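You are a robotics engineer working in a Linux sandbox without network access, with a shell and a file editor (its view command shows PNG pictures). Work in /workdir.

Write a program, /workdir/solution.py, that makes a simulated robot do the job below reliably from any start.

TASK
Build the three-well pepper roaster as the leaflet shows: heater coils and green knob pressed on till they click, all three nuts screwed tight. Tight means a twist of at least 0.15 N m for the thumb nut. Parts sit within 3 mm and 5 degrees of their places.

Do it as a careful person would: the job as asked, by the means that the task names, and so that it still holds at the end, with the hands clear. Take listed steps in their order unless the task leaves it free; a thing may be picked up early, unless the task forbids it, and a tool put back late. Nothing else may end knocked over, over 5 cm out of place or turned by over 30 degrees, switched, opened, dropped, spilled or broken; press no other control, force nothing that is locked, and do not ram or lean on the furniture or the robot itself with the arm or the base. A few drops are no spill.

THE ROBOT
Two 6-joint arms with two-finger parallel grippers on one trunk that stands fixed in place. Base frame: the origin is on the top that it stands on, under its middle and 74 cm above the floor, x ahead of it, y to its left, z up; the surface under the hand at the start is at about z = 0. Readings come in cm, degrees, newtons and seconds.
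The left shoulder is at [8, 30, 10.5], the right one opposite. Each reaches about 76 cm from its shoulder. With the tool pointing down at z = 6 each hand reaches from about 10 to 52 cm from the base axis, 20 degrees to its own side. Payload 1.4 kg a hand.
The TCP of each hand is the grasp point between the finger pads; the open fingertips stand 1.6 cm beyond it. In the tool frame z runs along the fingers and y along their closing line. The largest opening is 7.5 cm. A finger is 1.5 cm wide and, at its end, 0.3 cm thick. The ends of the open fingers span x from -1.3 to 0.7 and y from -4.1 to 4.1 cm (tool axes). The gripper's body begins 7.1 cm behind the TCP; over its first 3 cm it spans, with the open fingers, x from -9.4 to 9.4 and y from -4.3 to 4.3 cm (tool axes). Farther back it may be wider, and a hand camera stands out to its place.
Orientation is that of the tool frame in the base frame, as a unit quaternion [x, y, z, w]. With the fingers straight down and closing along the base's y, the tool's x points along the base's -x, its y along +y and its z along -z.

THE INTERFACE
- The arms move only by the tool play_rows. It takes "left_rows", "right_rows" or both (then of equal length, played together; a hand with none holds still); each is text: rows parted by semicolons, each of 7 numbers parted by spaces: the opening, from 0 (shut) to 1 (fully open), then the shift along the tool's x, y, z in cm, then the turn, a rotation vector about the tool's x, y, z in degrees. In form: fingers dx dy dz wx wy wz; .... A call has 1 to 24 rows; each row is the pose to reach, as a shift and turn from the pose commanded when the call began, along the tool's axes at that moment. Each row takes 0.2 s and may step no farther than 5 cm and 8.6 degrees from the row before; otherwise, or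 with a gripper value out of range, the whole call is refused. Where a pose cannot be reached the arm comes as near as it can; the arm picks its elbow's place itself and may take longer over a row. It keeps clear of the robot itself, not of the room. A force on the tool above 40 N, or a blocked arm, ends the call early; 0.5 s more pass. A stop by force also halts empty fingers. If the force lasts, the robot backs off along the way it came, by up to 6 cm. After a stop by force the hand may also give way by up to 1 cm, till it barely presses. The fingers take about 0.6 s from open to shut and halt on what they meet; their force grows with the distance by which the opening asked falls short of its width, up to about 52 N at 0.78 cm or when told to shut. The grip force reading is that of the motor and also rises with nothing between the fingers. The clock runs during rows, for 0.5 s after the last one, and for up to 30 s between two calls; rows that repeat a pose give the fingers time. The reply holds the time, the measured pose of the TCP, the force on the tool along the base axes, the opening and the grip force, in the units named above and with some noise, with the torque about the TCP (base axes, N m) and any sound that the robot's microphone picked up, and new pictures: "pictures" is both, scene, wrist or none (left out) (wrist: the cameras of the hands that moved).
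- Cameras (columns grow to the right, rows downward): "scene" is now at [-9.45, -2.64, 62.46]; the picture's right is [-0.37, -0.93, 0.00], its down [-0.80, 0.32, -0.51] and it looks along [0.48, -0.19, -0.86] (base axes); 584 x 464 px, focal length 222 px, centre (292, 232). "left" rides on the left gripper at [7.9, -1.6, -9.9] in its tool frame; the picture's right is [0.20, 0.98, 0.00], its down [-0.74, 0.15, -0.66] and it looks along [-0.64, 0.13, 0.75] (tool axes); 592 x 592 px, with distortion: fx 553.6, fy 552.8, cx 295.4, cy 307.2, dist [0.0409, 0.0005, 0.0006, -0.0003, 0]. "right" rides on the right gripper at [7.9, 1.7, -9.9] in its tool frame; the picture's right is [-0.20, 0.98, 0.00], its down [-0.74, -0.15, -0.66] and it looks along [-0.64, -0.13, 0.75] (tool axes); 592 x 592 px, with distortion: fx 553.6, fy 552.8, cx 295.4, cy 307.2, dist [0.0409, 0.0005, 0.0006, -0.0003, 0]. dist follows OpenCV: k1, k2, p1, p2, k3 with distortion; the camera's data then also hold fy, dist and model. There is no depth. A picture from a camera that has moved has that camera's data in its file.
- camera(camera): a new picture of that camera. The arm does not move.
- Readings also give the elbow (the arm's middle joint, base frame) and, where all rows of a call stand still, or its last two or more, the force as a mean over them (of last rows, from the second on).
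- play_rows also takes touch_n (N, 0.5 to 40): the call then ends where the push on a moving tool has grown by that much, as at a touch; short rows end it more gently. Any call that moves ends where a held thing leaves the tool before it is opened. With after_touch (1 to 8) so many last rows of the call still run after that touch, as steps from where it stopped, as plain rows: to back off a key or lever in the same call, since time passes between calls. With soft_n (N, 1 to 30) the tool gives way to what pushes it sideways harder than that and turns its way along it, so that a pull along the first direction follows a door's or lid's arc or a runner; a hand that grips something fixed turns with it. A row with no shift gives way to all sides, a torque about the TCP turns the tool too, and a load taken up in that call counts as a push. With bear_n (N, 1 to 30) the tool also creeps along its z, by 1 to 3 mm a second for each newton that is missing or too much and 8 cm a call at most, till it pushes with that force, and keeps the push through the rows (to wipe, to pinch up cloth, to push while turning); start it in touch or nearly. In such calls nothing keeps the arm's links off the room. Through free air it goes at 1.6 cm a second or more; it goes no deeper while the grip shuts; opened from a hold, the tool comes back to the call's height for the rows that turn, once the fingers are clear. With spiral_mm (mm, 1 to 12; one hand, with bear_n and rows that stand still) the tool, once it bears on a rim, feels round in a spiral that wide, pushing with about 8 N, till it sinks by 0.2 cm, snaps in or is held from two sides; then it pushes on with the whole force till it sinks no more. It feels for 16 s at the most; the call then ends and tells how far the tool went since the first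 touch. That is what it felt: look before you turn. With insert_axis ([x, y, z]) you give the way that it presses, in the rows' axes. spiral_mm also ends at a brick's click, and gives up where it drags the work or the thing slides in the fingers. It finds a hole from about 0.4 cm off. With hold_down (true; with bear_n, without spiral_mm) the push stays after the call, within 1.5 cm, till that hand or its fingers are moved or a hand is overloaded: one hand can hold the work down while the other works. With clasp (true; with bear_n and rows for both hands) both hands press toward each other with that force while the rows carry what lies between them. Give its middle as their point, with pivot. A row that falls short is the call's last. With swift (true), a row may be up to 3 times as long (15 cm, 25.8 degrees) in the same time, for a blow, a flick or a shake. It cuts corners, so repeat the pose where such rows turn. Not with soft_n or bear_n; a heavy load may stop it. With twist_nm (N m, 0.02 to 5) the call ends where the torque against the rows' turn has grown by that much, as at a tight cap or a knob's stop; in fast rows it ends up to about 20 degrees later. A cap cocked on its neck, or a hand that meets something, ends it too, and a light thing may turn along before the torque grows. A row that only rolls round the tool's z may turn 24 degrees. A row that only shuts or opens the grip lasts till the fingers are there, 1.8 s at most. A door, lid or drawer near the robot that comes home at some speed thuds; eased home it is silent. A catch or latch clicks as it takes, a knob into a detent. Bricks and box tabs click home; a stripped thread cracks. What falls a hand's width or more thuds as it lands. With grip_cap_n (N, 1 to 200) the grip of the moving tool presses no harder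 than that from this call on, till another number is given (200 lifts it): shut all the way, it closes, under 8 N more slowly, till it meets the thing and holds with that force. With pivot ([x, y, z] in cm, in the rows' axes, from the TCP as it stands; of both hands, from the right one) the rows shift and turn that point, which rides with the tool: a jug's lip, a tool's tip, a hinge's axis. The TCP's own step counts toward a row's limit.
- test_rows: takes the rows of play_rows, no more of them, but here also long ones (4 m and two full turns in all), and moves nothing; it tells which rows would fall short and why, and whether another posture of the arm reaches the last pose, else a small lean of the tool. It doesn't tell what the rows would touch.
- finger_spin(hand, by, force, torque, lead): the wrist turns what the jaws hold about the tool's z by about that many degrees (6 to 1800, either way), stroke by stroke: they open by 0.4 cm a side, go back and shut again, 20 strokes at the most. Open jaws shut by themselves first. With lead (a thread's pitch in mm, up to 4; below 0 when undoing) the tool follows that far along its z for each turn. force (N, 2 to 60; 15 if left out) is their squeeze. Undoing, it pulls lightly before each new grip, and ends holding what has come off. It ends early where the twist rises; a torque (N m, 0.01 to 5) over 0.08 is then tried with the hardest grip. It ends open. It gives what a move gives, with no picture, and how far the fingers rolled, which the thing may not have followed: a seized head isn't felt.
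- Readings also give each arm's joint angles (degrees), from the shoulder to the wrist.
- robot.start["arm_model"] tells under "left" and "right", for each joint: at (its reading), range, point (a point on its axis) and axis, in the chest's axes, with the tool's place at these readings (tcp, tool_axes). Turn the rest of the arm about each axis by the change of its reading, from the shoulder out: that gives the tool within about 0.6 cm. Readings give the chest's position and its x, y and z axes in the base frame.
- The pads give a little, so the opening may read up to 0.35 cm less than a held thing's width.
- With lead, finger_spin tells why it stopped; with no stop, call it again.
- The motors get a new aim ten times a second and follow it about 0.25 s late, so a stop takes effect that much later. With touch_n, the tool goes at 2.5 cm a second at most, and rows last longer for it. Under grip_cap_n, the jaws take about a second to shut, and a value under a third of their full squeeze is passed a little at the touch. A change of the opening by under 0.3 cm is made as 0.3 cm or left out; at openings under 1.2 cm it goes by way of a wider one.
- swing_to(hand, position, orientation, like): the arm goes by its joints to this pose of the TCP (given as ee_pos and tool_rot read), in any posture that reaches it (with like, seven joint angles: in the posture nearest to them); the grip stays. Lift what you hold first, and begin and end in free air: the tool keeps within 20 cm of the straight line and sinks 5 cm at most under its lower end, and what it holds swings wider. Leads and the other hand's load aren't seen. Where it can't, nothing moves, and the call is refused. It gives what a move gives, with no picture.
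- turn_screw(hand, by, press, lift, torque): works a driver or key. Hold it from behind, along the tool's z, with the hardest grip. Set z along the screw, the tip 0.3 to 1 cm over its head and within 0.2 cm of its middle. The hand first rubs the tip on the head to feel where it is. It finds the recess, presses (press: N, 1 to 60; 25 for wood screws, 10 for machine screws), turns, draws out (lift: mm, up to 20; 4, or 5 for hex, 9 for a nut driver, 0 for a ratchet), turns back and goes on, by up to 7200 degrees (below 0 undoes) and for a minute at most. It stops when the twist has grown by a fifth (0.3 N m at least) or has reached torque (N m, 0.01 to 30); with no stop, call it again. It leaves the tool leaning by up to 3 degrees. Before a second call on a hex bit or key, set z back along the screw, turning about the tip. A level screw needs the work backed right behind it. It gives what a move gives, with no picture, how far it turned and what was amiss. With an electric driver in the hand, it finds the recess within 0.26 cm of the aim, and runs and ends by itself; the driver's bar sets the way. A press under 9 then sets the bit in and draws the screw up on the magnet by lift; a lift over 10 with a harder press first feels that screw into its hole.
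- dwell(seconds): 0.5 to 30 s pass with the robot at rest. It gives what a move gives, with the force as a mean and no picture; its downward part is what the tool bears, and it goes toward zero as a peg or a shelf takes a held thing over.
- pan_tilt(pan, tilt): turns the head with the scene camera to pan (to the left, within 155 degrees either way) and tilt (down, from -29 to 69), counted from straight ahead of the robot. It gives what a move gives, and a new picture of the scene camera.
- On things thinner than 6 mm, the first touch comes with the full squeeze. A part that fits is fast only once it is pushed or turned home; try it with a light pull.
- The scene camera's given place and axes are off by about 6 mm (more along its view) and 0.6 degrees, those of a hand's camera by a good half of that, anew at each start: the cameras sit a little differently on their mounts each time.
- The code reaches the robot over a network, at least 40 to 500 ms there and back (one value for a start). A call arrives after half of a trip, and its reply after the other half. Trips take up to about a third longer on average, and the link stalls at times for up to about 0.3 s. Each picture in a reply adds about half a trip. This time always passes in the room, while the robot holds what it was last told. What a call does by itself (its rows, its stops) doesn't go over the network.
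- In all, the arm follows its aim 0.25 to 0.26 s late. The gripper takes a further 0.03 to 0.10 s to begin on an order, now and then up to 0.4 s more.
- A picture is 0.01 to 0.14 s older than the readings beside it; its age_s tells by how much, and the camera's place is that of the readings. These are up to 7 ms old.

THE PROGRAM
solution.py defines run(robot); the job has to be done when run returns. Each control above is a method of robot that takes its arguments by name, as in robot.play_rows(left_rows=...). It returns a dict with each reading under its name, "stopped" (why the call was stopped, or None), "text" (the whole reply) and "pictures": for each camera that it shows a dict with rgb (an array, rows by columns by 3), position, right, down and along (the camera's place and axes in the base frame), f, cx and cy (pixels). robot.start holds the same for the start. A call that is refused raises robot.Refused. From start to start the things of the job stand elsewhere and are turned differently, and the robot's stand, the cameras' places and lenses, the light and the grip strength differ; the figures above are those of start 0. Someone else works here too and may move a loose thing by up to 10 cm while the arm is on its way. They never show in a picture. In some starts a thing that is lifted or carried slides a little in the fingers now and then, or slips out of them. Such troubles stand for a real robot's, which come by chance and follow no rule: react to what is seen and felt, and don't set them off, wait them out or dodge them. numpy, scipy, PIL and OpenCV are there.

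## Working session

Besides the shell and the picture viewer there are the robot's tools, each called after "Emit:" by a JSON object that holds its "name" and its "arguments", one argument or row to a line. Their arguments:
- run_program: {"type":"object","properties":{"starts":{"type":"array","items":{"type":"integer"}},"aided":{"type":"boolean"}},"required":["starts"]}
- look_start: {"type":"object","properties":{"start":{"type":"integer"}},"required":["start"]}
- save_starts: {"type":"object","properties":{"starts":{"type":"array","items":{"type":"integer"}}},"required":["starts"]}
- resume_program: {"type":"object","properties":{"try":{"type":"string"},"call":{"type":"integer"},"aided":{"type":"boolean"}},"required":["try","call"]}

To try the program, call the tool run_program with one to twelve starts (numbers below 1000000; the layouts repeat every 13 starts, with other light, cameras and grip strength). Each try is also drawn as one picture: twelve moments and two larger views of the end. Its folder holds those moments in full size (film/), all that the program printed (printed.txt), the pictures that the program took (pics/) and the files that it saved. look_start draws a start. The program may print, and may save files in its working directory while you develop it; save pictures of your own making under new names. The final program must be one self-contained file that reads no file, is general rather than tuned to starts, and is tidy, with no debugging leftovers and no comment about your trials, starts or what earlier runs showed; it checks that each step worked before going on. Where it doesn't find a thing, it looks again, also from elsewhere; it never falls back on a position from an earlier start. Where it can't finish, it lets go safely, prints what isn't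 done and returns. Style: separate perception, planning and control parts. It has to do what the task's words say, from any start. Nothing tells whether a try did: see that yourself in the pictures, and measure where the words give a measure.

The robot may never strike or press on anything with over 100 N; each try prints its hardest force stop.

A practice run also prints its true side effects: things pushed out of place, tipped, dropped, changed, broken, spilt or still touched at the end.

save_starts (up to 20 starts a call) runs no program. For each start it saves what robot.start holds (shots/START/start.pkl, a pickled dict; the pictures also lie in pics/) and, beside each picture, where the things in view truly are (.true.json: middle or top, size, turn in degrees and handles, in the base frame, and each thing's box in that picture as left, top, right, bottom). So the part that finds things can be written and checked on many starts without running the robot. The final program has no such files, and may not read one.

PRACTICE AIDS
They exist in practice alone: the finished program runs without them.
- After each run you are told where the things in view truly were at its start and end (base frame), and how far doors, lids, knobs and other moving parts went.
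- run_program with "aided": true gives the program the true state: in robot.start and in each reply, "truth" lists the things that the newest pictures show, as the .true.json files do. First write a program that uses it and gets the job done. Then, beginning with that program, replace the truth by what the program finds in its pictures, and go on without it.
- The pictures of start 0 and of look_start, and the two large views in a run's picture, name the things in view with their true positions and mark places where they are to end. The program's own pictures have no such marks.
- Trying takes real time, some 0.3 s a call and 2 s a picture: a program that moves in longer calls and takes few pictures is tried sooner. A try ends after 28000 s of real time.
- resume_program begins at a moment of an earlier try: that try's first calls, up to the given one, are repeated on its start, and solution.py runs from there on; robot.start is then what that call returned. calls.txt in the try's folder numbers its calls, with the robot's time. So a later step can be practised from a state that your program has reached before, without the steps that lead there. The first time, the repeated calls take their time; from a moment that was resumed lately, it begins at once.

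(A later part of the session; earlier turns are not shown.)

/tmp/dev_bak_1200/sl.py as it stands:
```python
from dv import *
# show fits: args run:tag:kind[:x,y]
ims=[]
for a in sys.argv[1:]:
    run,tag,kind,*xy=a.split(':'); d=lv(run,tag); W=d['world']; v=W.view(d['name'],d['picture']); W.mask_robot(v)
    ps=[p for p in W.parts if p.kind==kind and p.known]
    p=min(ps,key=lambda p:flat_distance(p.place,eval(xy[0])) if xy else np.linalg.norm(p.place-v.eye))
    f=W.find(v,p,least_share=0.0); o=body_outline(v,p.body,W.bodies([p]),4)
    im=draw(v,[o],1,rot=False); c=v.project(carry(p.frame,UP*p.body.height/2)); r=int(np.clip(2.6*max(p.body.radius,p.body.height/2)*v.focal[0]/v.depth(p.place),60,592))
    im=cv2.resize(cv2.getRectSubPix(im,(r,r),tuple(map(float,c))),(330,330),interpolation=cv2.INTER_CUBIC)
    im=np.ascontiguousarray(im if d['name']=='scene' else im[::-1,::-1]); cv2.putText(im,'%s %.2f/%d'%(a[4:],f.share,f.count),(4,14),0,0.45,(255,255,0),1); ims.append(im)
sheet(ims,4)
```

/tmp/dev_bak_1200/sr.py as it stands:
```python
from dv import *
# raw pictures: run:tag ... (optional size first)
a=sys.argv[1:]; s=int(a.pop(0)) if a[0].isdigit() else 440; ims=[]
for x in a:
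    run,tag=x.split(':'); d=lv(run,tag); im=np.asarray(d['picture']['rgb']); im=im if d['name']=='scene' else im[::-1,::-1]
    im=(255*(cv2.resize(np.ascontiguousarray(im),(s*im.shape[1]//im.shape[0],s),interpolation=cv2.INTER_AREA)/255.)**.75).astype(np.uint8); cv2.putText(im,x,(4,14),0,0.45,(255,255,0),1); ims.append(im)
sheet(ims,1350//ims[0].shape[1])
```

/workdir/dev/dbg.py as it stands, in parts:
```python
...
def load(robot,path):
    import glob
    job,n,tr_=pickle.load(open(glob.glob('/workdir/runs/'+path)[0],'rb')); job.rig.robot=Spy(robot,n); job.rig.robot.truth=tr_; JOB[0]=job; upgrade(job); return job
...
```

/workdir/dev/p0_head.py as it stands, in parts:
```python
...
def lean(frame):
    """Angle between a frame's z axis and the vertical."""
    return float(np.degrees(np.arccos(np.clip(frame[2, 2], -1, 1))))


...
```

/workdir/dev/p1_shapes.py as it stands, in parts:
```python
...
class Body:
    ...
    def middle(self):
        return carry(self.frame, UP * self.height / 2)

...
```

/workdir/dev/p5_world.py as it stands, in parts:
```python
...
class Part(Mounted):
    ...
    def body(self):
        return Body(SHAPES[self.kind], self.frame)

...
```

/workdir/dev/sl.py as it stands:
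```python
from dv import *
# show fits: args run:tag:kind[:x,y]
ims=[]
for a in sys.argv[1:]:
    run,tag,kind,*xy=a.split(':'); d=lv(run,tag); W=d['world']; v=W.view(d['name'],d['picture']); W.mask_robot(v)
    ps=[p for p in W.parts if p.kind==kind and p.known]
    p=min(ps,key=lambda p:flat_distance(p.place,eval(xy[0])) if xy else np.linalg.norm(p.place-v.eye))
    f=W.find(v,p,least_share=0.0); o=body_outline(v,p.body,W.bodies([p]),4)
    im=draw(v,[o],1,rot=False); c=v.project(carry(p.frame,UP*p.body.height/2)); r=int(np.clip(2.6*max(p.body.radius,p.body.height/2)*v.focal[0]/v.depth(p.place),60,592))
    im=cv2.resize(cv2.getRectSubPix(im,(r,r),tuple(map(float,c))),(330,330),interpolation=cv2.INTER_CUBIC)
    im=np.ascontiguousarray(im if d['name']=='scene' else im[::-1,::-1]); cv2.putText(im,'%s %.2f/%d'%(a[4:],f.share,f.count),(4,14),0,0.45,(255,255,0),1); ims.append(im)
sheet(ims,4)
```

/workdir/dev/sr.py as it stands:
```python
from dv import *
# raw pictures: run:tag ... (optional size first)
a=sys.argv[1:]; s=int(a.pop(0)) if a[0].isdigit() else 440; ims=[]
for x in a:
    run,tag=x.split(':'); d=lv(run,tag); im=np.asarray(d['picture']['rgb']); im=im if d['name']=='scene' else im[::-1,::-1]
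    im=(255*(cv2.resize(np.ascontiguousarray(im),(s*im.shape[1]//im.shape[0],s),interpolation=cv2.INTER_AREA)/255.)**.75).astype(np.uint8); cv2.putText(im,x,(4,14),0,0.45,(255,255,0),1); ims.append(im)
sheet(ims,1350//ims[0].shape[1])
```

```bash
cd /workdir/runs; sed -n 255,330p 035_start7/log.txt | cut -c1-150; echo ...; sed -n 436,450p 035_start7/log.txt | cut -c1-150; echo ...; sed -n 540,562p 035_start7/log.txt | cut -c1-150;  echo ...; sed -n 640,656p 035_start7/log.txt | cut -c1-150; cat 035_start7/printed.txt | tail -30
```

```text
     143_scene base 0.60/44 [-0.05  0.02  0.04  0.05  0.03 -0.03]
     143_scene shell 0.68/50 [-0.03  0.01  0.04 -0.03  0.09 -0.  ]
     143_scene coil 0.88/123 [ 0.01 -0.    0.01  0.13  0.28 -0.  ]
     143_scene coil 0.90/123 [-0.04 -0.    0.08  0.08  0.1   0.  ]
     143_scene coil 0.91/125 [ 0.07  0.03 -0.1   0.13  0.07 -0.  ]
     143_scene lid 0.89/67 [-0.24 -0.19  0.78  0.07 -0.27  0.  ]
     143_scene lid 0.90/68 [-0.43  0.12  1.04 -0.16 -0.17  0.  ]
     143_scene lid 0.92/69 [-0.32 -0.05  0.73 -0.03 -0.28  0.  ]
     143_scene well 0.81/80 [ 0.12 -0.02 -0.11 -0.15 -0.12 -0.  ]
     143_scene well 0.86/83 [ 0.29  0.09 -0.37 -0.04 -0.19 -0.  ]
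     143_scene well 0.84/73 [ 0.14  0.01 -0.2  -0.01 -0.15  0.  ]
     143_scene knob 0.96/46 [ 0.36 -0.31 -0.99 -0.52 -0.56  0.  ]
  [145] look_at [ 30.92 -47.04   0.65] True []
     145_right nut 0.88/74 [-0.02  0.19 -0.03  0.11  0.02  0.  ]
  [145] identify nut True [ 30.88 -46.85   0.65] tilt 0 axis -88 TRUE [30.3, -47.2] [5.1, 7.9] tilt 145 yaw 173.0
[145 t=399] pick nut [ 18.38 -37.36] right pitch -28 yaw -39 roll 0 merit 1.2 1.3
     148_right nut 0.00/0! [0. 0. 0. 0. 0. 0.]
  [148] lose nut [ 18.38 -37.36   1.38]
  [148 t=407] recover [(3.99, [18.4, -37.4, 7.3])]
the nut is not where it was
CHECKPOINT trouble148 call 148 t 406.6
     150_scene plate 0.49/87 [-0.01  0.02 -0.02  0.12  0.1   0.03]
     150_scene base 0.61/45 [-0.05  0.02  0.04  0.05  0.02 -0.03]
     150_scene shell 0.69/50 [-0.03  0.01  0.03  0.01  0.09 -0.  ]
     150_scene coil 0.89/125 [ 0.03 -0.01 -0.02  0.15  0.25 -0.  ]
     150_scene coil 0.91/125 [-0.04 -0.    0.08  0.11  0.12  0.  ]
     150_scene coil 0.91/126 [ 0.06  0.03 -0.1   0.14  0.07  0.  ]
     150_scene lid 0.91/69 [-0.24 -0.19  0.78  0.09 -0.3   0.  ]
     150_scene lid 0.91/69 [-0.42  0.11  1.02 -0.18 -0.19  0.  ]
     150_scene lid 0.92/70 [-0.29 -0.05  0.67  0.01 -0.3   0.  ]
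     150_scene well 0.82/81 [ 0.13 -0.02 -0.12 -0.14 -0.14 -0.  ]
     150_scene well 0.87/84 [ 0.29  0.09 -0.37 -0.   -0.2  -0.  ]
     150_scene well 0.85/74 [ 0.13  0.01 -0.19 -0.02 -0.15 -0.  ]
     150_scene knob 0.97/46 [ 0.46 -0.38 -1.22 -0.55 -0.52 -0.  ]
     150_scene nut 0.78/28 [ 0.86 -1.57 -2.12 -0.21 -0.04  0.  ]
     150_scene nut 0.69/25 [ 0.84 -1.02 -1.38  0.29 -0.65 -0.  ]
     150_scene nut 0.53/11 [-0.14 -0.59 -0.45  0.25  0.   -0.08]
  [152] look_at [ 15.69 -46.86   1.1 ] True []
     152_right nut 0.88/38 [ 0.01 -1.16  0.04 -0.07 -0.02 -0.  ]
  [152] identify nut True [ 15.69 -47.99   0.65] tilt 0 axis 132 TRUE [30.3, -47.2] [5.1, 7.9] tilt 145 yaw 173.0
[152 t=421] pick nut [ 15.68 -47.94] right pitch 21 yaw -80 roll 0 merit 2.4 1.7
     155_right nut 0.79/48 [-0.1  -0.02  0.01 -0.04  0.08 -0.03]
     155_right nut 0.75/66 [-0.04  0.02  0.01 -0.02  0.02 -0.  ]
    [157] ease right miss 0.31 [-0.77  0.29  0.77 -0.96 -0.26 -0.58] F [-1.1  0.4 -0.7]
    [158] ease right miss 0.16 [ 0.08  0.14 -0.19 -0.04 -0.28  0.01] F [-0.7  1.8 -1. ]
     159_right nut 0.00/0! [0. 0. 0. 0. 0. 0.]
  [159] lose nut [ 15.67 -47.95  -0.04]
  [159 t=447] recover [(3.99, [15.7, -47.5, 3.7])]
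the nut is not where it was
CHECKPOINT trouble159 call 159 t 447.4
     161_scene plate 0.48/85 [-0.    0.02 -0.03  0.12  0.12  0.03]
     161_scene base 0.60/44 [-0.05  0.02  0.03  0.05  0.02 -0.03]
     161_scene shell 0.68/49 [-0.02  0.01  0.02 -0.01  0.09 -0.  ]
     161_scene coil 0.89/123 [ 0.03 -0.01 -0.03  0.14  0.17 -0.  ]
     161_scene coil 0.91/125 [-0.04 -0.    0.06  0.11  0.16  0.  ]
     161_scene coil 0.91/124 [ 0.07  0.03 -0.11  0.11  0.05 -0.  ]
     161_scene lid 0.90/68 [-0.23 -0.18  0.75  0.08 -0.25  0.  ]
     161_scene lid 0.90/68 [-0.43  0.12  1.02 -0.15 -0.17  0.  ]
     161_scene lid 0.92/69 [-0.31 -0.05  0.72  0.01 -0.3   0.  ]
     161_scene well 0.81/79 [ 0.12 -0.02 -0.1  -0.15 -0.14 -0.  ]
     161_scene well 0.86/84 [ 0.29  0.09 -0.37 -0.04 -0.21 -0.  ]
     161_scene well 0.84/73 [ 0.14  0.01 -0.2  -0.04 -0.14 -0.  ]
     161_scene knob 0.96/46 [ 0.34 -0.29 -0.92 -0.5  -0.58 -0.  ]
     161_scene nut 0.91/21 [-0.2  -0.16 -0.28 -0.35 -0.31 -0.  ]
  [162] look_at [ 13.61 -31.62   0.65] False []
  [162] look_at [ 13.61 -31.62   0.65] False []
[162 t=460] pick nut [ 15.7  -47.95] right pitch 21 yaw -79 roll 0 merit 2.7 1.7
     164_right nut 0.00/0! [0. 0. 0. 0. 0. 0.]
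  [164] lose nut [ 15.7  -47.95  -0.04]
  [164 t=471] recover [(3.99, [16.2, -47.7, 7.2])]
the nut is not where it was
CHECKPOINT trouble164 call 164 t 471.1
     166_scene plate 0.48/86 [ 0.    0.01 -0.03  0.12  0.13  0.02]
     166_scene base 0.59/44 [-0.05  0.02  0.03  0.05  0.02 -0.03]
     166_scene shell 0.68/49 [-0.01  0.    0.01 -0.01  0.1  -0.  ]
     166_scene coil 0.88/124 [ 0.03 -0.01 -0.03  0.12  0.21 -0.  ]
...
     214_scene knob 0.95/44 [ 0.34 -0.29 -0.93 -0.43 -0.48 -0.  ]
     214_scene nut 0.00/0! [0. 0. 0. 0. 0. 0.]
  [216] look_at [ 25.12 -53.01   1.1 ] True []
     216_right nut 0.72/59 [ 0.11 -0.84  0.05 -0.13  0.06  1.27]
     216_right nut 0.72/59 [-0.02 -0.01  0.04 -0.11  0.08  0.18]
  [216] identify nut True [ 25.19 -53.88   1.1 ] tilt 90 axis 49 TRUE [24.6, -54.0] [-0.1, 2.4] tilt 90 yaw -40.0
[216 t=620] pick nut [ 24.74 -54.4 ] right pitch -21 yaw 49 roll 0 merit 1.2 3.4
     220_right nut 0.84/72 [ 0.03  0.09  0.05  0.05 -0.05  0.82]
     220_right nut 0.00/0! [0. 0. 0. 0. 0. 0.]
  [220] lose nut [ 30.83 -46.85  -0.04]
  [220 t=630] recover [(3.99, [25.2, -53.7, 8.2])]
something beside the nut has been moved
CHECKPOINT trouble220 call 220 t 629.8
     222_scene plate 0.48/86 [ 0.02  0.   -0.05  0.11  0.13  0.01]
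     222_scene base 0.59/43 [-0.05  0.02  0.04  0.04  0.01 -0.04]
...
CHECKPOINT down256 call 256 t 738.4
     257_scene plate 0.47/85 [-0.01  0.01 -0.01  0.09  0.13  0.03]
     257_scene base 0.58/43 [-0.04  0.02  0.03  0.05  0.02 -0.04]
     257_scene shell 0.70/50 [ 0.01 -0.01 -0.01 -0.02  0.07 -0.  ]
     257_scene coil 0.88/124 [ 0.02 -0.   -0.01  0.13  0.16 -0.  ]
     257_scene coil 0.91/124 [-0.06 -0.01  0.1   0.08  0.09  0.  ]
     257_scene coil 0.90/124 [ 0.07  0.03 -0.1   0.16  0.06  0.  ]
     257_scene lid 0.90/68 [-0.24 -0.19  0.79  0.08 -0.28  0.  ]
     257_scene lid 0.90/68 [-0.43  0.12  1.03 -0.14 -0.2   0.  ]
     257_scene lid 0.92/69 [-0.31 -0.05  0.71 -0.02 -0.3   0.  ]
     257_scene well 0.81/80 [ 0.1  -0.02 -0.09 -0.12 -0.14 -0.  ]
     257_scene well 0.85/83 [ 0.29  0.09 -0.36 -0.04 -0.19 -0.  ]
     257_scene well 0.84/73 [ 0.13  0.01 -0.19 -0.04 -0.11 -0.  ]
     257_scene knob 0.96/45 [ 0.36 -0.3  -0.96 -0.43 -0.53 -0.  ]
  [259] look_at [ 30.92 -46.85   0.65] True []
     259_right nut 0.90/75 [-0.21 -0.14 -0.01  0.06  0.03 -0.01]
  [259] identify nut True [ 30.71 -46.98   0.65] tilt 0 axis -74 TRUE [30.2, -47.2] [5.7, 7.8] tilt 164 yaw 135.0
[259 t=742] pick nut [ 24.73 -54.38] right pitch -35 yaw 50 roll -0 merit 0.9 3.3
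     262_right nut 0.00/0! [0. 0. 0. 0. 0. 0.]
  [262] lose nut [ 24.73 -54.38   1.1 ]
  [262 t=749] recover [(3.96, [25.2, -53.4, 8.0])]
the nut is not where it was
CHECKPOINT trouble262 call 262 t 749.2
...
     303_right nut 0.67/55 [ 0.01  0.02  0.02 -0.15  0.05  0.  ]
  [303] identify nut True [ 32.94 -52.97   0.69] tilt 180 axis -111 TRUE [32.7, -53.0] [5.2, 6.6] tilt 179 yaw 66.0
  [305] look_at [ 32.94 -52.97   0.69] True []
     305_right nut 0.68/58 [-0.08  0.03  0.03 -0.12  0.07 -0.  ]
     305_right nut 0.68/58 [ 0.01  0.02  0.03 -0.12  0.07  0.  ]
  [305] identify nut True [ 32.86 -52.95   0.69] tilt 180 axis -123 TRUE [32.7, -53.0] [5.2, 6.6] tilt 179 yaw 66.0
[305 t=864] pick nut [ 32.86 -52.95] right pitch 35 yaw -43 roll -0 merit 1.2 1.4
     308_right nut 0.83/89 [ 0.12  0.    0.07 -0.02 -0.17  0.02]
    [309] ease right miss 0.41 [-0.01  0.17  0.15 -1.26 -0.23  0.16] F [-1.7  0.2  0.1]
    [310] ease right miss 0.08 [-0.15  0.18  0.01 -0.14 -0.12 -0.07] F [-1.   0.6 -0.4]
     311_right nut 0.80/97 [ 0.08  0.08 -0.   -0.03 -0.12  0.06]
     311_right nut 0.00/0! [0. 0. 0. 0. 0. 0.]
  [311] lose nut [ 30.67 -47.    -0.04]
  [311 t=883] recover [(3.96, [32.4, -52.5, 3.5])]
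something beside the nut has been moved
CHECKPOINT trouble311 call 311 t 883.4
     313_scene plate 0.48/86 [ 0.02 -0.   -0.04  0.09  0.13  0.01]
Setback: the nut is not where it was.
Setback: the nut is not where it was.
Setback: the nut is not where it was.
Setback: the nut is the wrong way up.
Setback: something beside the nut has been moved.
Setback: the nut is not where it was.
Setback: the nut is the wrong way up.
Setback: something beside the nut has been moved.
on rod ] [14.6, 16.0] tilt 0 yaw -176.0
on rod 9] [14.6, 16.0] tilt 0 yaw 141.0
on rod 0] [14.6, 16.0] tilt 0 yaw -61.0
t=1379
```

```bash
cd /workdir/dev; grep -n "pick nut\|identify\|put down\|lose\|fitted\|picked\|thud" ../runs/035_start7/log.txt | cut -c1-160 | head -50; ls ../runs/035_start7 | grep -E "^v(1[3-6]|2[12])" | tr '\n' ' '; python sr.py 440 035_start7:145 035_start7:148 035_start7:152 035_start7:155 035_start7:159 035_start7:164
```

```text
107:  [37] picked gap 0.33 [ 0.07  0.01  0.24 -0.47  0.99  0.1 ]
141:  [68] fitted [-0.   -0.01 -0.09] lean 0.4 TRUE [30.5, -25.0] [2.4, 13.6] tilt 0 yaw -46.0
167:  [83] picked gap 1.52 [-0.01  0.    0.02  0.23 -0.01 -0.02]
187:  [98] fitted [-0.06  0.03 -0.16] lean 0.1 TRUE [30.4, -24.9] [13.6, 16.4] tilt 0 yaw 30.0
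202:[99 t=288] pick nut [ 18.37 -37.37] right pitch -28 yaw -32 roll -0 merit 1.0 1.2
215:  [109] picked gap 2.18 [-0.01 -0.    0.11  0.02  0.29 -0.04]
220:  [118] put down nut [ 13.07 -61.     1.1 ] tilt 90
239:  [121] identify nut True [ 12.88 -60.05   1.1 ] tilt 90 axis -15 TRUE [11.8, -60.0] [-0.3, 2.5] tilt 90 yaw -105.0
240:[121 t=345] pick nut [ 12.22 -59.86] right pitch -21 yaw -15 roll -0 merit 1.2 3.4
248:  [134] picked gap 2.15 [0.14 0.   0.08 0.01 0.   0.02]
252:  [142] put down nut [ 30.92 -47.04   0.65] tilt 0
269:  [145] identify nut True [ 30.88 -46.85   0.65] tilt 0 axis -88 TRUE [30.3, -47.2] [5.1, 7.9] tilt 145 yaw 173.0
270:[145 t=399] pick nut [ 18.38 -37.36] right pitch -28 yaw -39 roll 0 merit 1.2 1.3
272:  [148] lose nut [ 18.38 -37.36   1.38]
294:  [152] identify nut True [ 15.69 -47.99   0.65] tilt 0 axis 132 TRUE [30.3, -47.2] [5.1, 7.9] tilt 145 yaw 173.0
295:[152 t=421] pick nut [ 15.68 -47.94] right pitch 21 yaw -80 roll 0 merit 2.4 1.7
301:  [159] lose nut [ 15.67 -47.95  -0.04]
321:[162 t=460] pick nut [ 15.7  -47.95] right pitch 21 yaw -79 roll 0 merit 2.7 1.7
323:  [164] lose nut [ 15.7  -47.95  -0.04]
365:  [170] identify nut True [ 30.91 -46.81   0.65] tilt 0 axis 58 TRUE [30.3, -47.2] [5.1, 7.9] tilt 145 yaw 173.0
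366:[170 t=493] pick nut [ 30.91 -46.81] right pitch 28 yaw -31 roll 0 merit 2.4 1.7
377:  [181] picked gap 2.15 [0.17 0.   0.07 0.07 0.12 0.17]
422:  [213] put down nut [ 25.12 -53.01   1.1 ] tilt 90
441:  [216] identify nut True [ 25.19 -53.88   1.1 ] tilt 90 axis 49 TRUE [24.6, -54.0] [-0.1, 2.4] tilt 90 yaw -40.0
442:[216 t=620] pick nut [ 24.74 -54.4 ] right pitch -21 yaw 49 roll 0 merit 1.2 3.4
445:  [220] lose nut [ 30.83 -46.85  -0.04]
522:  [233] identify nut True [ 25.44 -54.     1.1 ] tilt 90 axis -128 TRUE [24.6, -54.0] [-0.1, 2.4] tilt 90 yaw -40.0
523:[233 t=681] pick nut [ 25.86 -53.46] right pitch -35 yaw -128 roll -0 merit 0.8 3.4
534:  [246] picked gap 2.18 [-0.06  0.    0.07  0.03 -0.01  0.05]
539:  [256] put down nut [ 30.92 -46.85   0.65] tilt 0
556:  [259] identify nut True [ 30.71 -46.98   0.65] tilt 0 axis -74 TRUE [30.2, -47.2] [5.7, 7.8] tilt 164 yaw 135.0
557:[259 t=742] pick nut [ 24.73 -54.38] right pitch -35 yaw 50 roll -0 merit 0.9 3.3
559:  [262] lose nut [ 24.73 -54.38   1.1 ]
580:  [266] identify nut True [ 30.68 -47.03   0.65] tilt 0 axis -80 TRUE [30.2, -47.2] [5.7, 7.8] tilt 164 yaw 135.0
581:[266 t=763] pick nut [ 30.68 -46.97] right pitch 21 yaw -36 roll 0 merit 2.4 1.7
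591:  [276] picked gap 2.15 [-0.01 -0.   -0.03  0.01 -0.27  0.03]
622:  [300] put down nut [ 32.83 -52.91   0.69] tilt 180
641:  [303] identify nut True [ 32.94 -52.97   0.69] tilt 180 axis -111 TRUE [32.7, -53.0] [5.2, 6.6] tilt 179 yaw 66.0
645:  [305] identify nut True [ 32.86 -52.95   0.69] tilt 180 axis -123 TRUE [32.7, -53.0] [5.2, 6.6] tilt 179 yaw 66.0
646:[305 t=864] pick nut [ 32.86 -52.95] right pitch 35 yaw -43 roll -0 merit 1.2 1.4
652:  [311] lose nut [ 30.67 -47.    -0.04]
727:  [324] lose nut [ 32.88 -52.85  -0.04]
728:  [324] identify nut False [ 32.88 -52.85   0.65] tilt 0 axis 0 TRUE [32.7, -53.0] [5.2, 6.6] tilt 179 yaw 66.0
778:  [335] lose nut [ 32.91 -53.05  -0.04]
779:  [335] identify nut False [ 32.91 -53.05   0.65] tilt 0 axis 0 TRUE [32.7, -53.0] [5.2, 6.6] tilt 179 yaw 66.0
839:  [352] identify nut True [ 14.21 -41.64   0.65] tilt 0 axis -83 TRUE [32.7, -53.0] [5.2, 6.6] tilt 179 yaw 66.0
840:[352 t=1031] pick nut [ 32.88 -52.9 ] right pitch 35 yaw -34 roll 0 merit 0.9 1.2
848:  [363] picked gap 2.15 [-0.02  0.   -0.01 -0.06 -0.26 -0.06]
852:  [371] put down nut [ 22.87 -47.08   1.1 ] tilt 90
870:  [374] identify nut True [ 23.68 -47.03   1.1 ] tilt 90 axis -160 TRUE [23.2, -47.2] [-0.4, 2.7] tilt 90 yaw 110.0
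v130_right.pkl v134_right.pkl v136_right.pkl v143_scene.pkl v145_right.pkl v148_right.pkl v150_scene.pkl v152_right.pkl v155_right.pkl v159_right.pkl v161_scene.pkl v164_right.pkl v166_scene.pkl v168_scene.pkl v214_scene.pkl v216_right.pkl v220_right.pkl v222_scene.pkl v224_scene.pkl v227_scene.pkl 
```

View /tmp/m1.png

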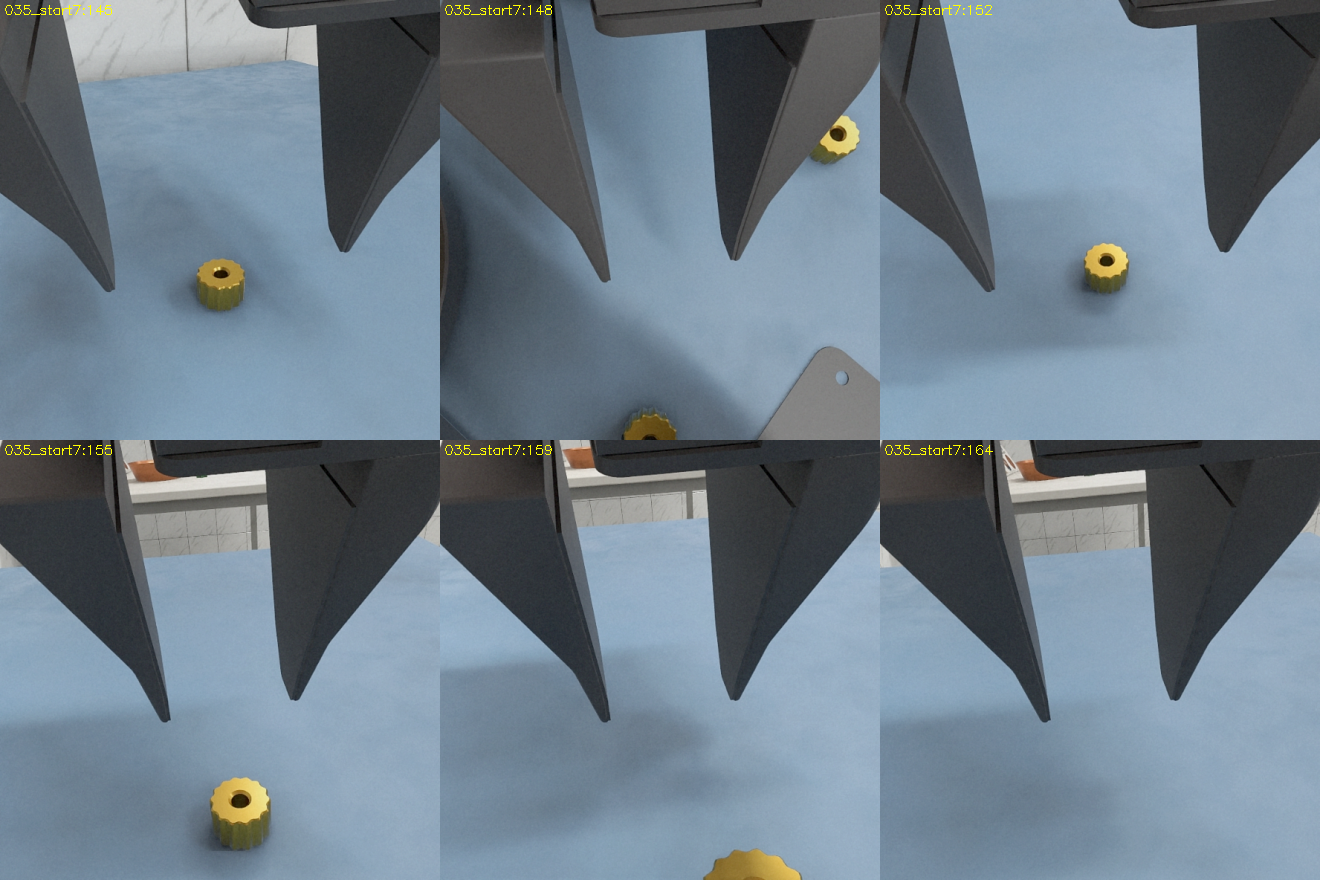

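```bash
cd /workdir/dev; cat > t27.py <<'EOF'
from dv import *
prev=None
for f in sorted(glob.glob('/workdir/runs/035_start7/v*.pkl'))[:200]:
    W=pickle.load(open(f,'rb'))['world']
    s=[(('H' if isinstance(p.carrier,Hand) else 'B' if p.carrier else 'T')+' %.0f,%.0f'%tuple(p.body.middle[:2])+'/%.0f'%(10*round(lean(p.frame)/10))+'?'*p.suspect) if p.known else '-' for p in W.parts if p.kind=='nut']
    k=[x if x[0]!='H' else 'H' for x in s]
    if k!=prev: print(os.path.basename(f)[1:-4],s)
    prev=k
EOF
python t27.py | head -50; sed -n 20,75p ../runs/035_start7/log.txt | grep -i "nut\|look_at\|survey" | cut -c1-150
```

```text
000_left ['-', '-', '-']
012_right ['T 19,-37/0', 'T 16,-48/0', '-']
016_right ['T 18,-37/0', 'T 16,-48/0', '-']
019_left ['T 18,-37/0', 'T 16,-48/0', 'T 18,-37/0']
099_scene ['T 18,-37/180', 'T 16,-48/0', 'T 18,-37/180']
106_right ['T 18,-37/180?', 'T 16,-48/0', 'T 18,-37/180']
109_right ['H 19,-37/180', 'T 16,-48/0', 'T 18,-37/180']
119_scene ['T 13,-61/90?', 'T 16,-48/0', 'T 18,-37/180']
124_right ['T 13,-60/90', 'T 16,-48/0', 'T 18,-37/180']
130_right ['T 13,-60/90?', 'T 16,-48/0', 'T 18,-37/180']
134_right ['H 13,-60/90', 'T 16,-48/0', 'T 18,-37/180']
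143_scene ['T 31,-47/0?', 'T 16,-48/0', 'T 18,-37/180']
148_right ['T 31,-47/0', 'T 16,-48/0', 'T 18,-37/180']
150_scene ['T 31,-47/0', 'T 16,-48/0', '-']
152_right ['T 31,-47/0', 'T 16,-48/0', 'T 16,-47/90?']
155_right ['T 31,-47/0', 'T 16,-48/0', 'T 16,-48/0']
161_scene ['T 31,-47/0', '-', 'T 16,-48/0']
164_right ['T 31,-47/0', 'T 14,-32/0', 'T 16,-48/0']
166_scene ['T 31,-47/0', 'T 14,-32/0', '-']
170_right ['T 31,-47/0', 'T 14,-32/0', 'T 30,-46/90?']
173_right ['T 31,-47/0', 'T 14,-32/0', 'T 31,-47/0']
178_right ['T 31,-47/0', 'T 14,-32/0', 'T 31,-47/0?']
181_right ['T 31,-47/0', 'T 14,-32/0', 'H 31,-47/0']
214_scene ['T 31,-47/0', 'T 14,-32/0', 'T 25,-53/90?']
220_right ['T 31,-47/0', 'T 14,-32/0', 'T 25,-54/90']
222_scene ['-', 'T 14,-32/0', 'T 25,-54/90']
233_right ['T 25,-54/90?', 'T 14,-32/0', 'T 25,-54/90']
236_right ['T 25,-54/90', 'T 14,-32/0', 'T 25,-54/90']
242_right ['T 25,-54/90?', 'T 14,-32/0', 'T 25,-54/90']
246_right ['H 25,-54/90', 'T 14,-32/0', 'T 25,-54/90']
257_scene ['T 31,-47/0?', 'T 14,-32/0', 'T 25,-54/90']
262_right ['T 31,-47/0', 'T 14,-32/0', 'T 25,-54/90']
264_scene ['T 31,-47/0', 'T 14,-32/0', '-']
266_right ['T 31,-47/0', 'T 14,-32/0', 'T 30,-46/90?']
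269_right ['T 31,-47/0', 'T 14,-32/0', 'T 31,-47/0']
273_right ['T 31,-47/0?', 'T 14,-32/0', 'T 31,-47/0']
276_right ['H 31,-47/0', 'T 14,-32/0', 'T 31,-47/0']
301_scene ['T 33,-53/180?', 'T 14,-32/0', 'T 31,-47/0']
308_right ['T 33,-53/180', 'T 14,-32/0', 'T 31,-47/0']
313_scene ['T 33,-53/180', 'T 14,-32/0', '-']
324_right ['T 33,-53/180', 'T 14,-32/0', 'T 33,-53/0?']
326_scene ['T 33,-53/180', 'T 14,-32/0', '-']
335_right ['T 33,-53/180', 'T 14,-32/0', 'T 33,-53/0?']
337_scene ['T 33,-53/180', 'T 14,-32/0', '-']
352_right ['T 33,-53/180', 'T 14,-32/0', 'T 14,-42/0?']
355_right ['T 33,-53/180', 'T 14,-32/0', 'T 14,-42/0']
360_right ['T 33,-53/180?', 'T 14,-32/0', 'T 14,-42/0']
363_right ['H 33,-53/180', 'T 14,-32/0', 'T 14,-42/0']
372_scene ['T 23,-47/90?', 'T 14,-32/0', 'T 14,-42/0']
377_right ['T 24,-47/90', 'T 14,-32/0', 'T 14,-42/0']
     005_scene nut 0.00/0! [-1.33 -3.59  0.1   0.49 -0.1   0.34]
     005_scene nut 0.00/0! [ 3.47 -0.33  0.07  0.1   1.09  0.03]
     008_scene nut 0.81/33 [ 0.55 -0.79 -1.73 -0.5  -0.52 -0.01]
     008_scene nut 0.80/30 [ 0.86 -1.38 -2.03 -0.41 -0.31  0.  ]
     008_scene nut 0.00/0! [ 0. -0. -0.  0.  0.  0.]
     008_scene nut 0.00/0! [-3.75  0.71 -0.15 -0.39 -1.29  0.13]
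     008_scene nut 0.04/0! [-0.07 -0.08 -0.04 -0.02  0.03 -0.  ]
     008_scene nut 0.00/0! [0. 0. 0. 0. 0. 0.]
  [10] look_at [ 13.  -39.    0.7] False ['nut']
  [12] look_at [ 43.  -63.    0.7] True ['nut']
     012_right nut 0.00/0! [-1.83 -2.8   0.08 -0.03 -0.05 -0.72]
     012_right nut 0.00/0! [-0.  0.  0. -0.  0.  0.]
     012_right nut 0.00/0! [-0.01 -0.   -0.   -0.    0.   -0.  ]
     012_right nut 0.00/0! [0. 0. 0. 0. 0. 0.]
  [14] look_at [43.  -1.   0.7] True ['nut']
     014_right nut 0.00/0! [-1.85 -1.47  0.    0.02 -0.02  0.04]
     014_right nut 0.00/0! [ 1.95 -2.08  0.02  0.02  0.01 -0.07]
     014_right nut 0.00/0! [-1.7   2.09 -0.   -0.02 -0.01  0.1 ]
     014_right nut 0.00/0! [-1.42 -0.28 -0.    0.   -0.01  0.01]
  [16] look_at [ 23.  -47.    0.7] True ['nut']
     016_right nut 0.77/51 [-0.12 -0.01  0.04  0.05 -0.09  0.07]
     016_right nut 0.68/43 [-0.03  0.02  0.03 -0.22  0.08  0.  ]
     016_right nut 0.86/46 [ 1.1   0.77 -0.05  0.14 -0.03  0.01]
  [19] look_at [ 30.81 -24.84   6.  ] True []
```

```bash
cd /workdir/dev; grep -n "knob" ../runs/031_start21/log.txt | tail -22 | cut -c1-150; python sl.py 031_start21:787:knob 031_start21:791:knob 031_start21:796:knob 031_start17:955:knob
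```

```text
489:     279_scene knob 0.95/48 [ 0.65  0.09 -1.61  0.19 -0.72  0.  ]
495:     281_right knob 0.72/18 [-0.03  0.    0.02 -0.03  0.06 -0.  ]
626:     427_scene knob 0.94/46 [ 0.69  0.09 -1.69  0.28 -0.54  0.  ]
631:     429_right knob 0.71/36 [-0.   -0.    0.04  0.02  0.01 -0.  ]
636:     433_right knob 0.79/39 [-0.01 -0.02  0.05  0.13  0.01 -0.02]
641:     435_right knob 0.67/34 [ 0.01 -0.02  0.03  0.07  0.05 -0.01]
763:     563_scene knob 0.95/48 [ 0.72  0.08 -1.76  0.38 -0.69  0.  ]
849:     699_scene knob 0.94/46 [ 0.72  0.09 -1.76  0.28 -0.61  0.  ]
913:     722_scene knob 0.95/48 [ 0.66  0.08 -1.62  0.24 -0.73  0.  ]
975:     753_scene knob 0.95/48 [ 0.64  0.08 -1.6   0.33 -0.75  0.  ]
1022:     775_scene knob 0.95/48 [ 0.66  0.08 -1.65  0.36 -0.72  0.  ]
1023:[775 t=2078] pick knob [16.14  3.86] left pitch -20 yaw -112 roll 0 merit 2.7 1.5
1024:     777_left knob 0.75/52 [-0.   -0.   -0.01 -0.05  0.02  0.  ]
1026:     779_left knob 0.67/55 [-0.02 -0.03  0.02 -0.07 -0.02 -0.01]
1028:     781_left knob 0.54/51 [ 0.   -0.02  0.02 -0.04 -0.   -0.01]
1029:     785_left knob 0.39/28 [ 0.02  0.01  0.01 -0.09  0.02 -0.  ]
1035:     787_left knob 0.29/20! [ 0.01 -0.   -0.   -0.01 -0.   -0.  ]
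1040:     791_left knob 0.19/13! [ 0.    0.   -0.   -0.01  0.02 -0.  ]
1047:     796_left knob 0.18/12! [-0.    0.   -0.    0.    0.01  0.  ]
1050:   [798] sink knob gate 0.9 True from [0.01 0.   1.15] to [-0.   -0.09  0.19 -0.15  0.11 -0.05] 
1058:     805_left knob 0.60/48 [-0.01 -0.    0.05  0.01  0.01  0.01]
1060:CHECKPOINT knob805 call 805 t 2164.7
```

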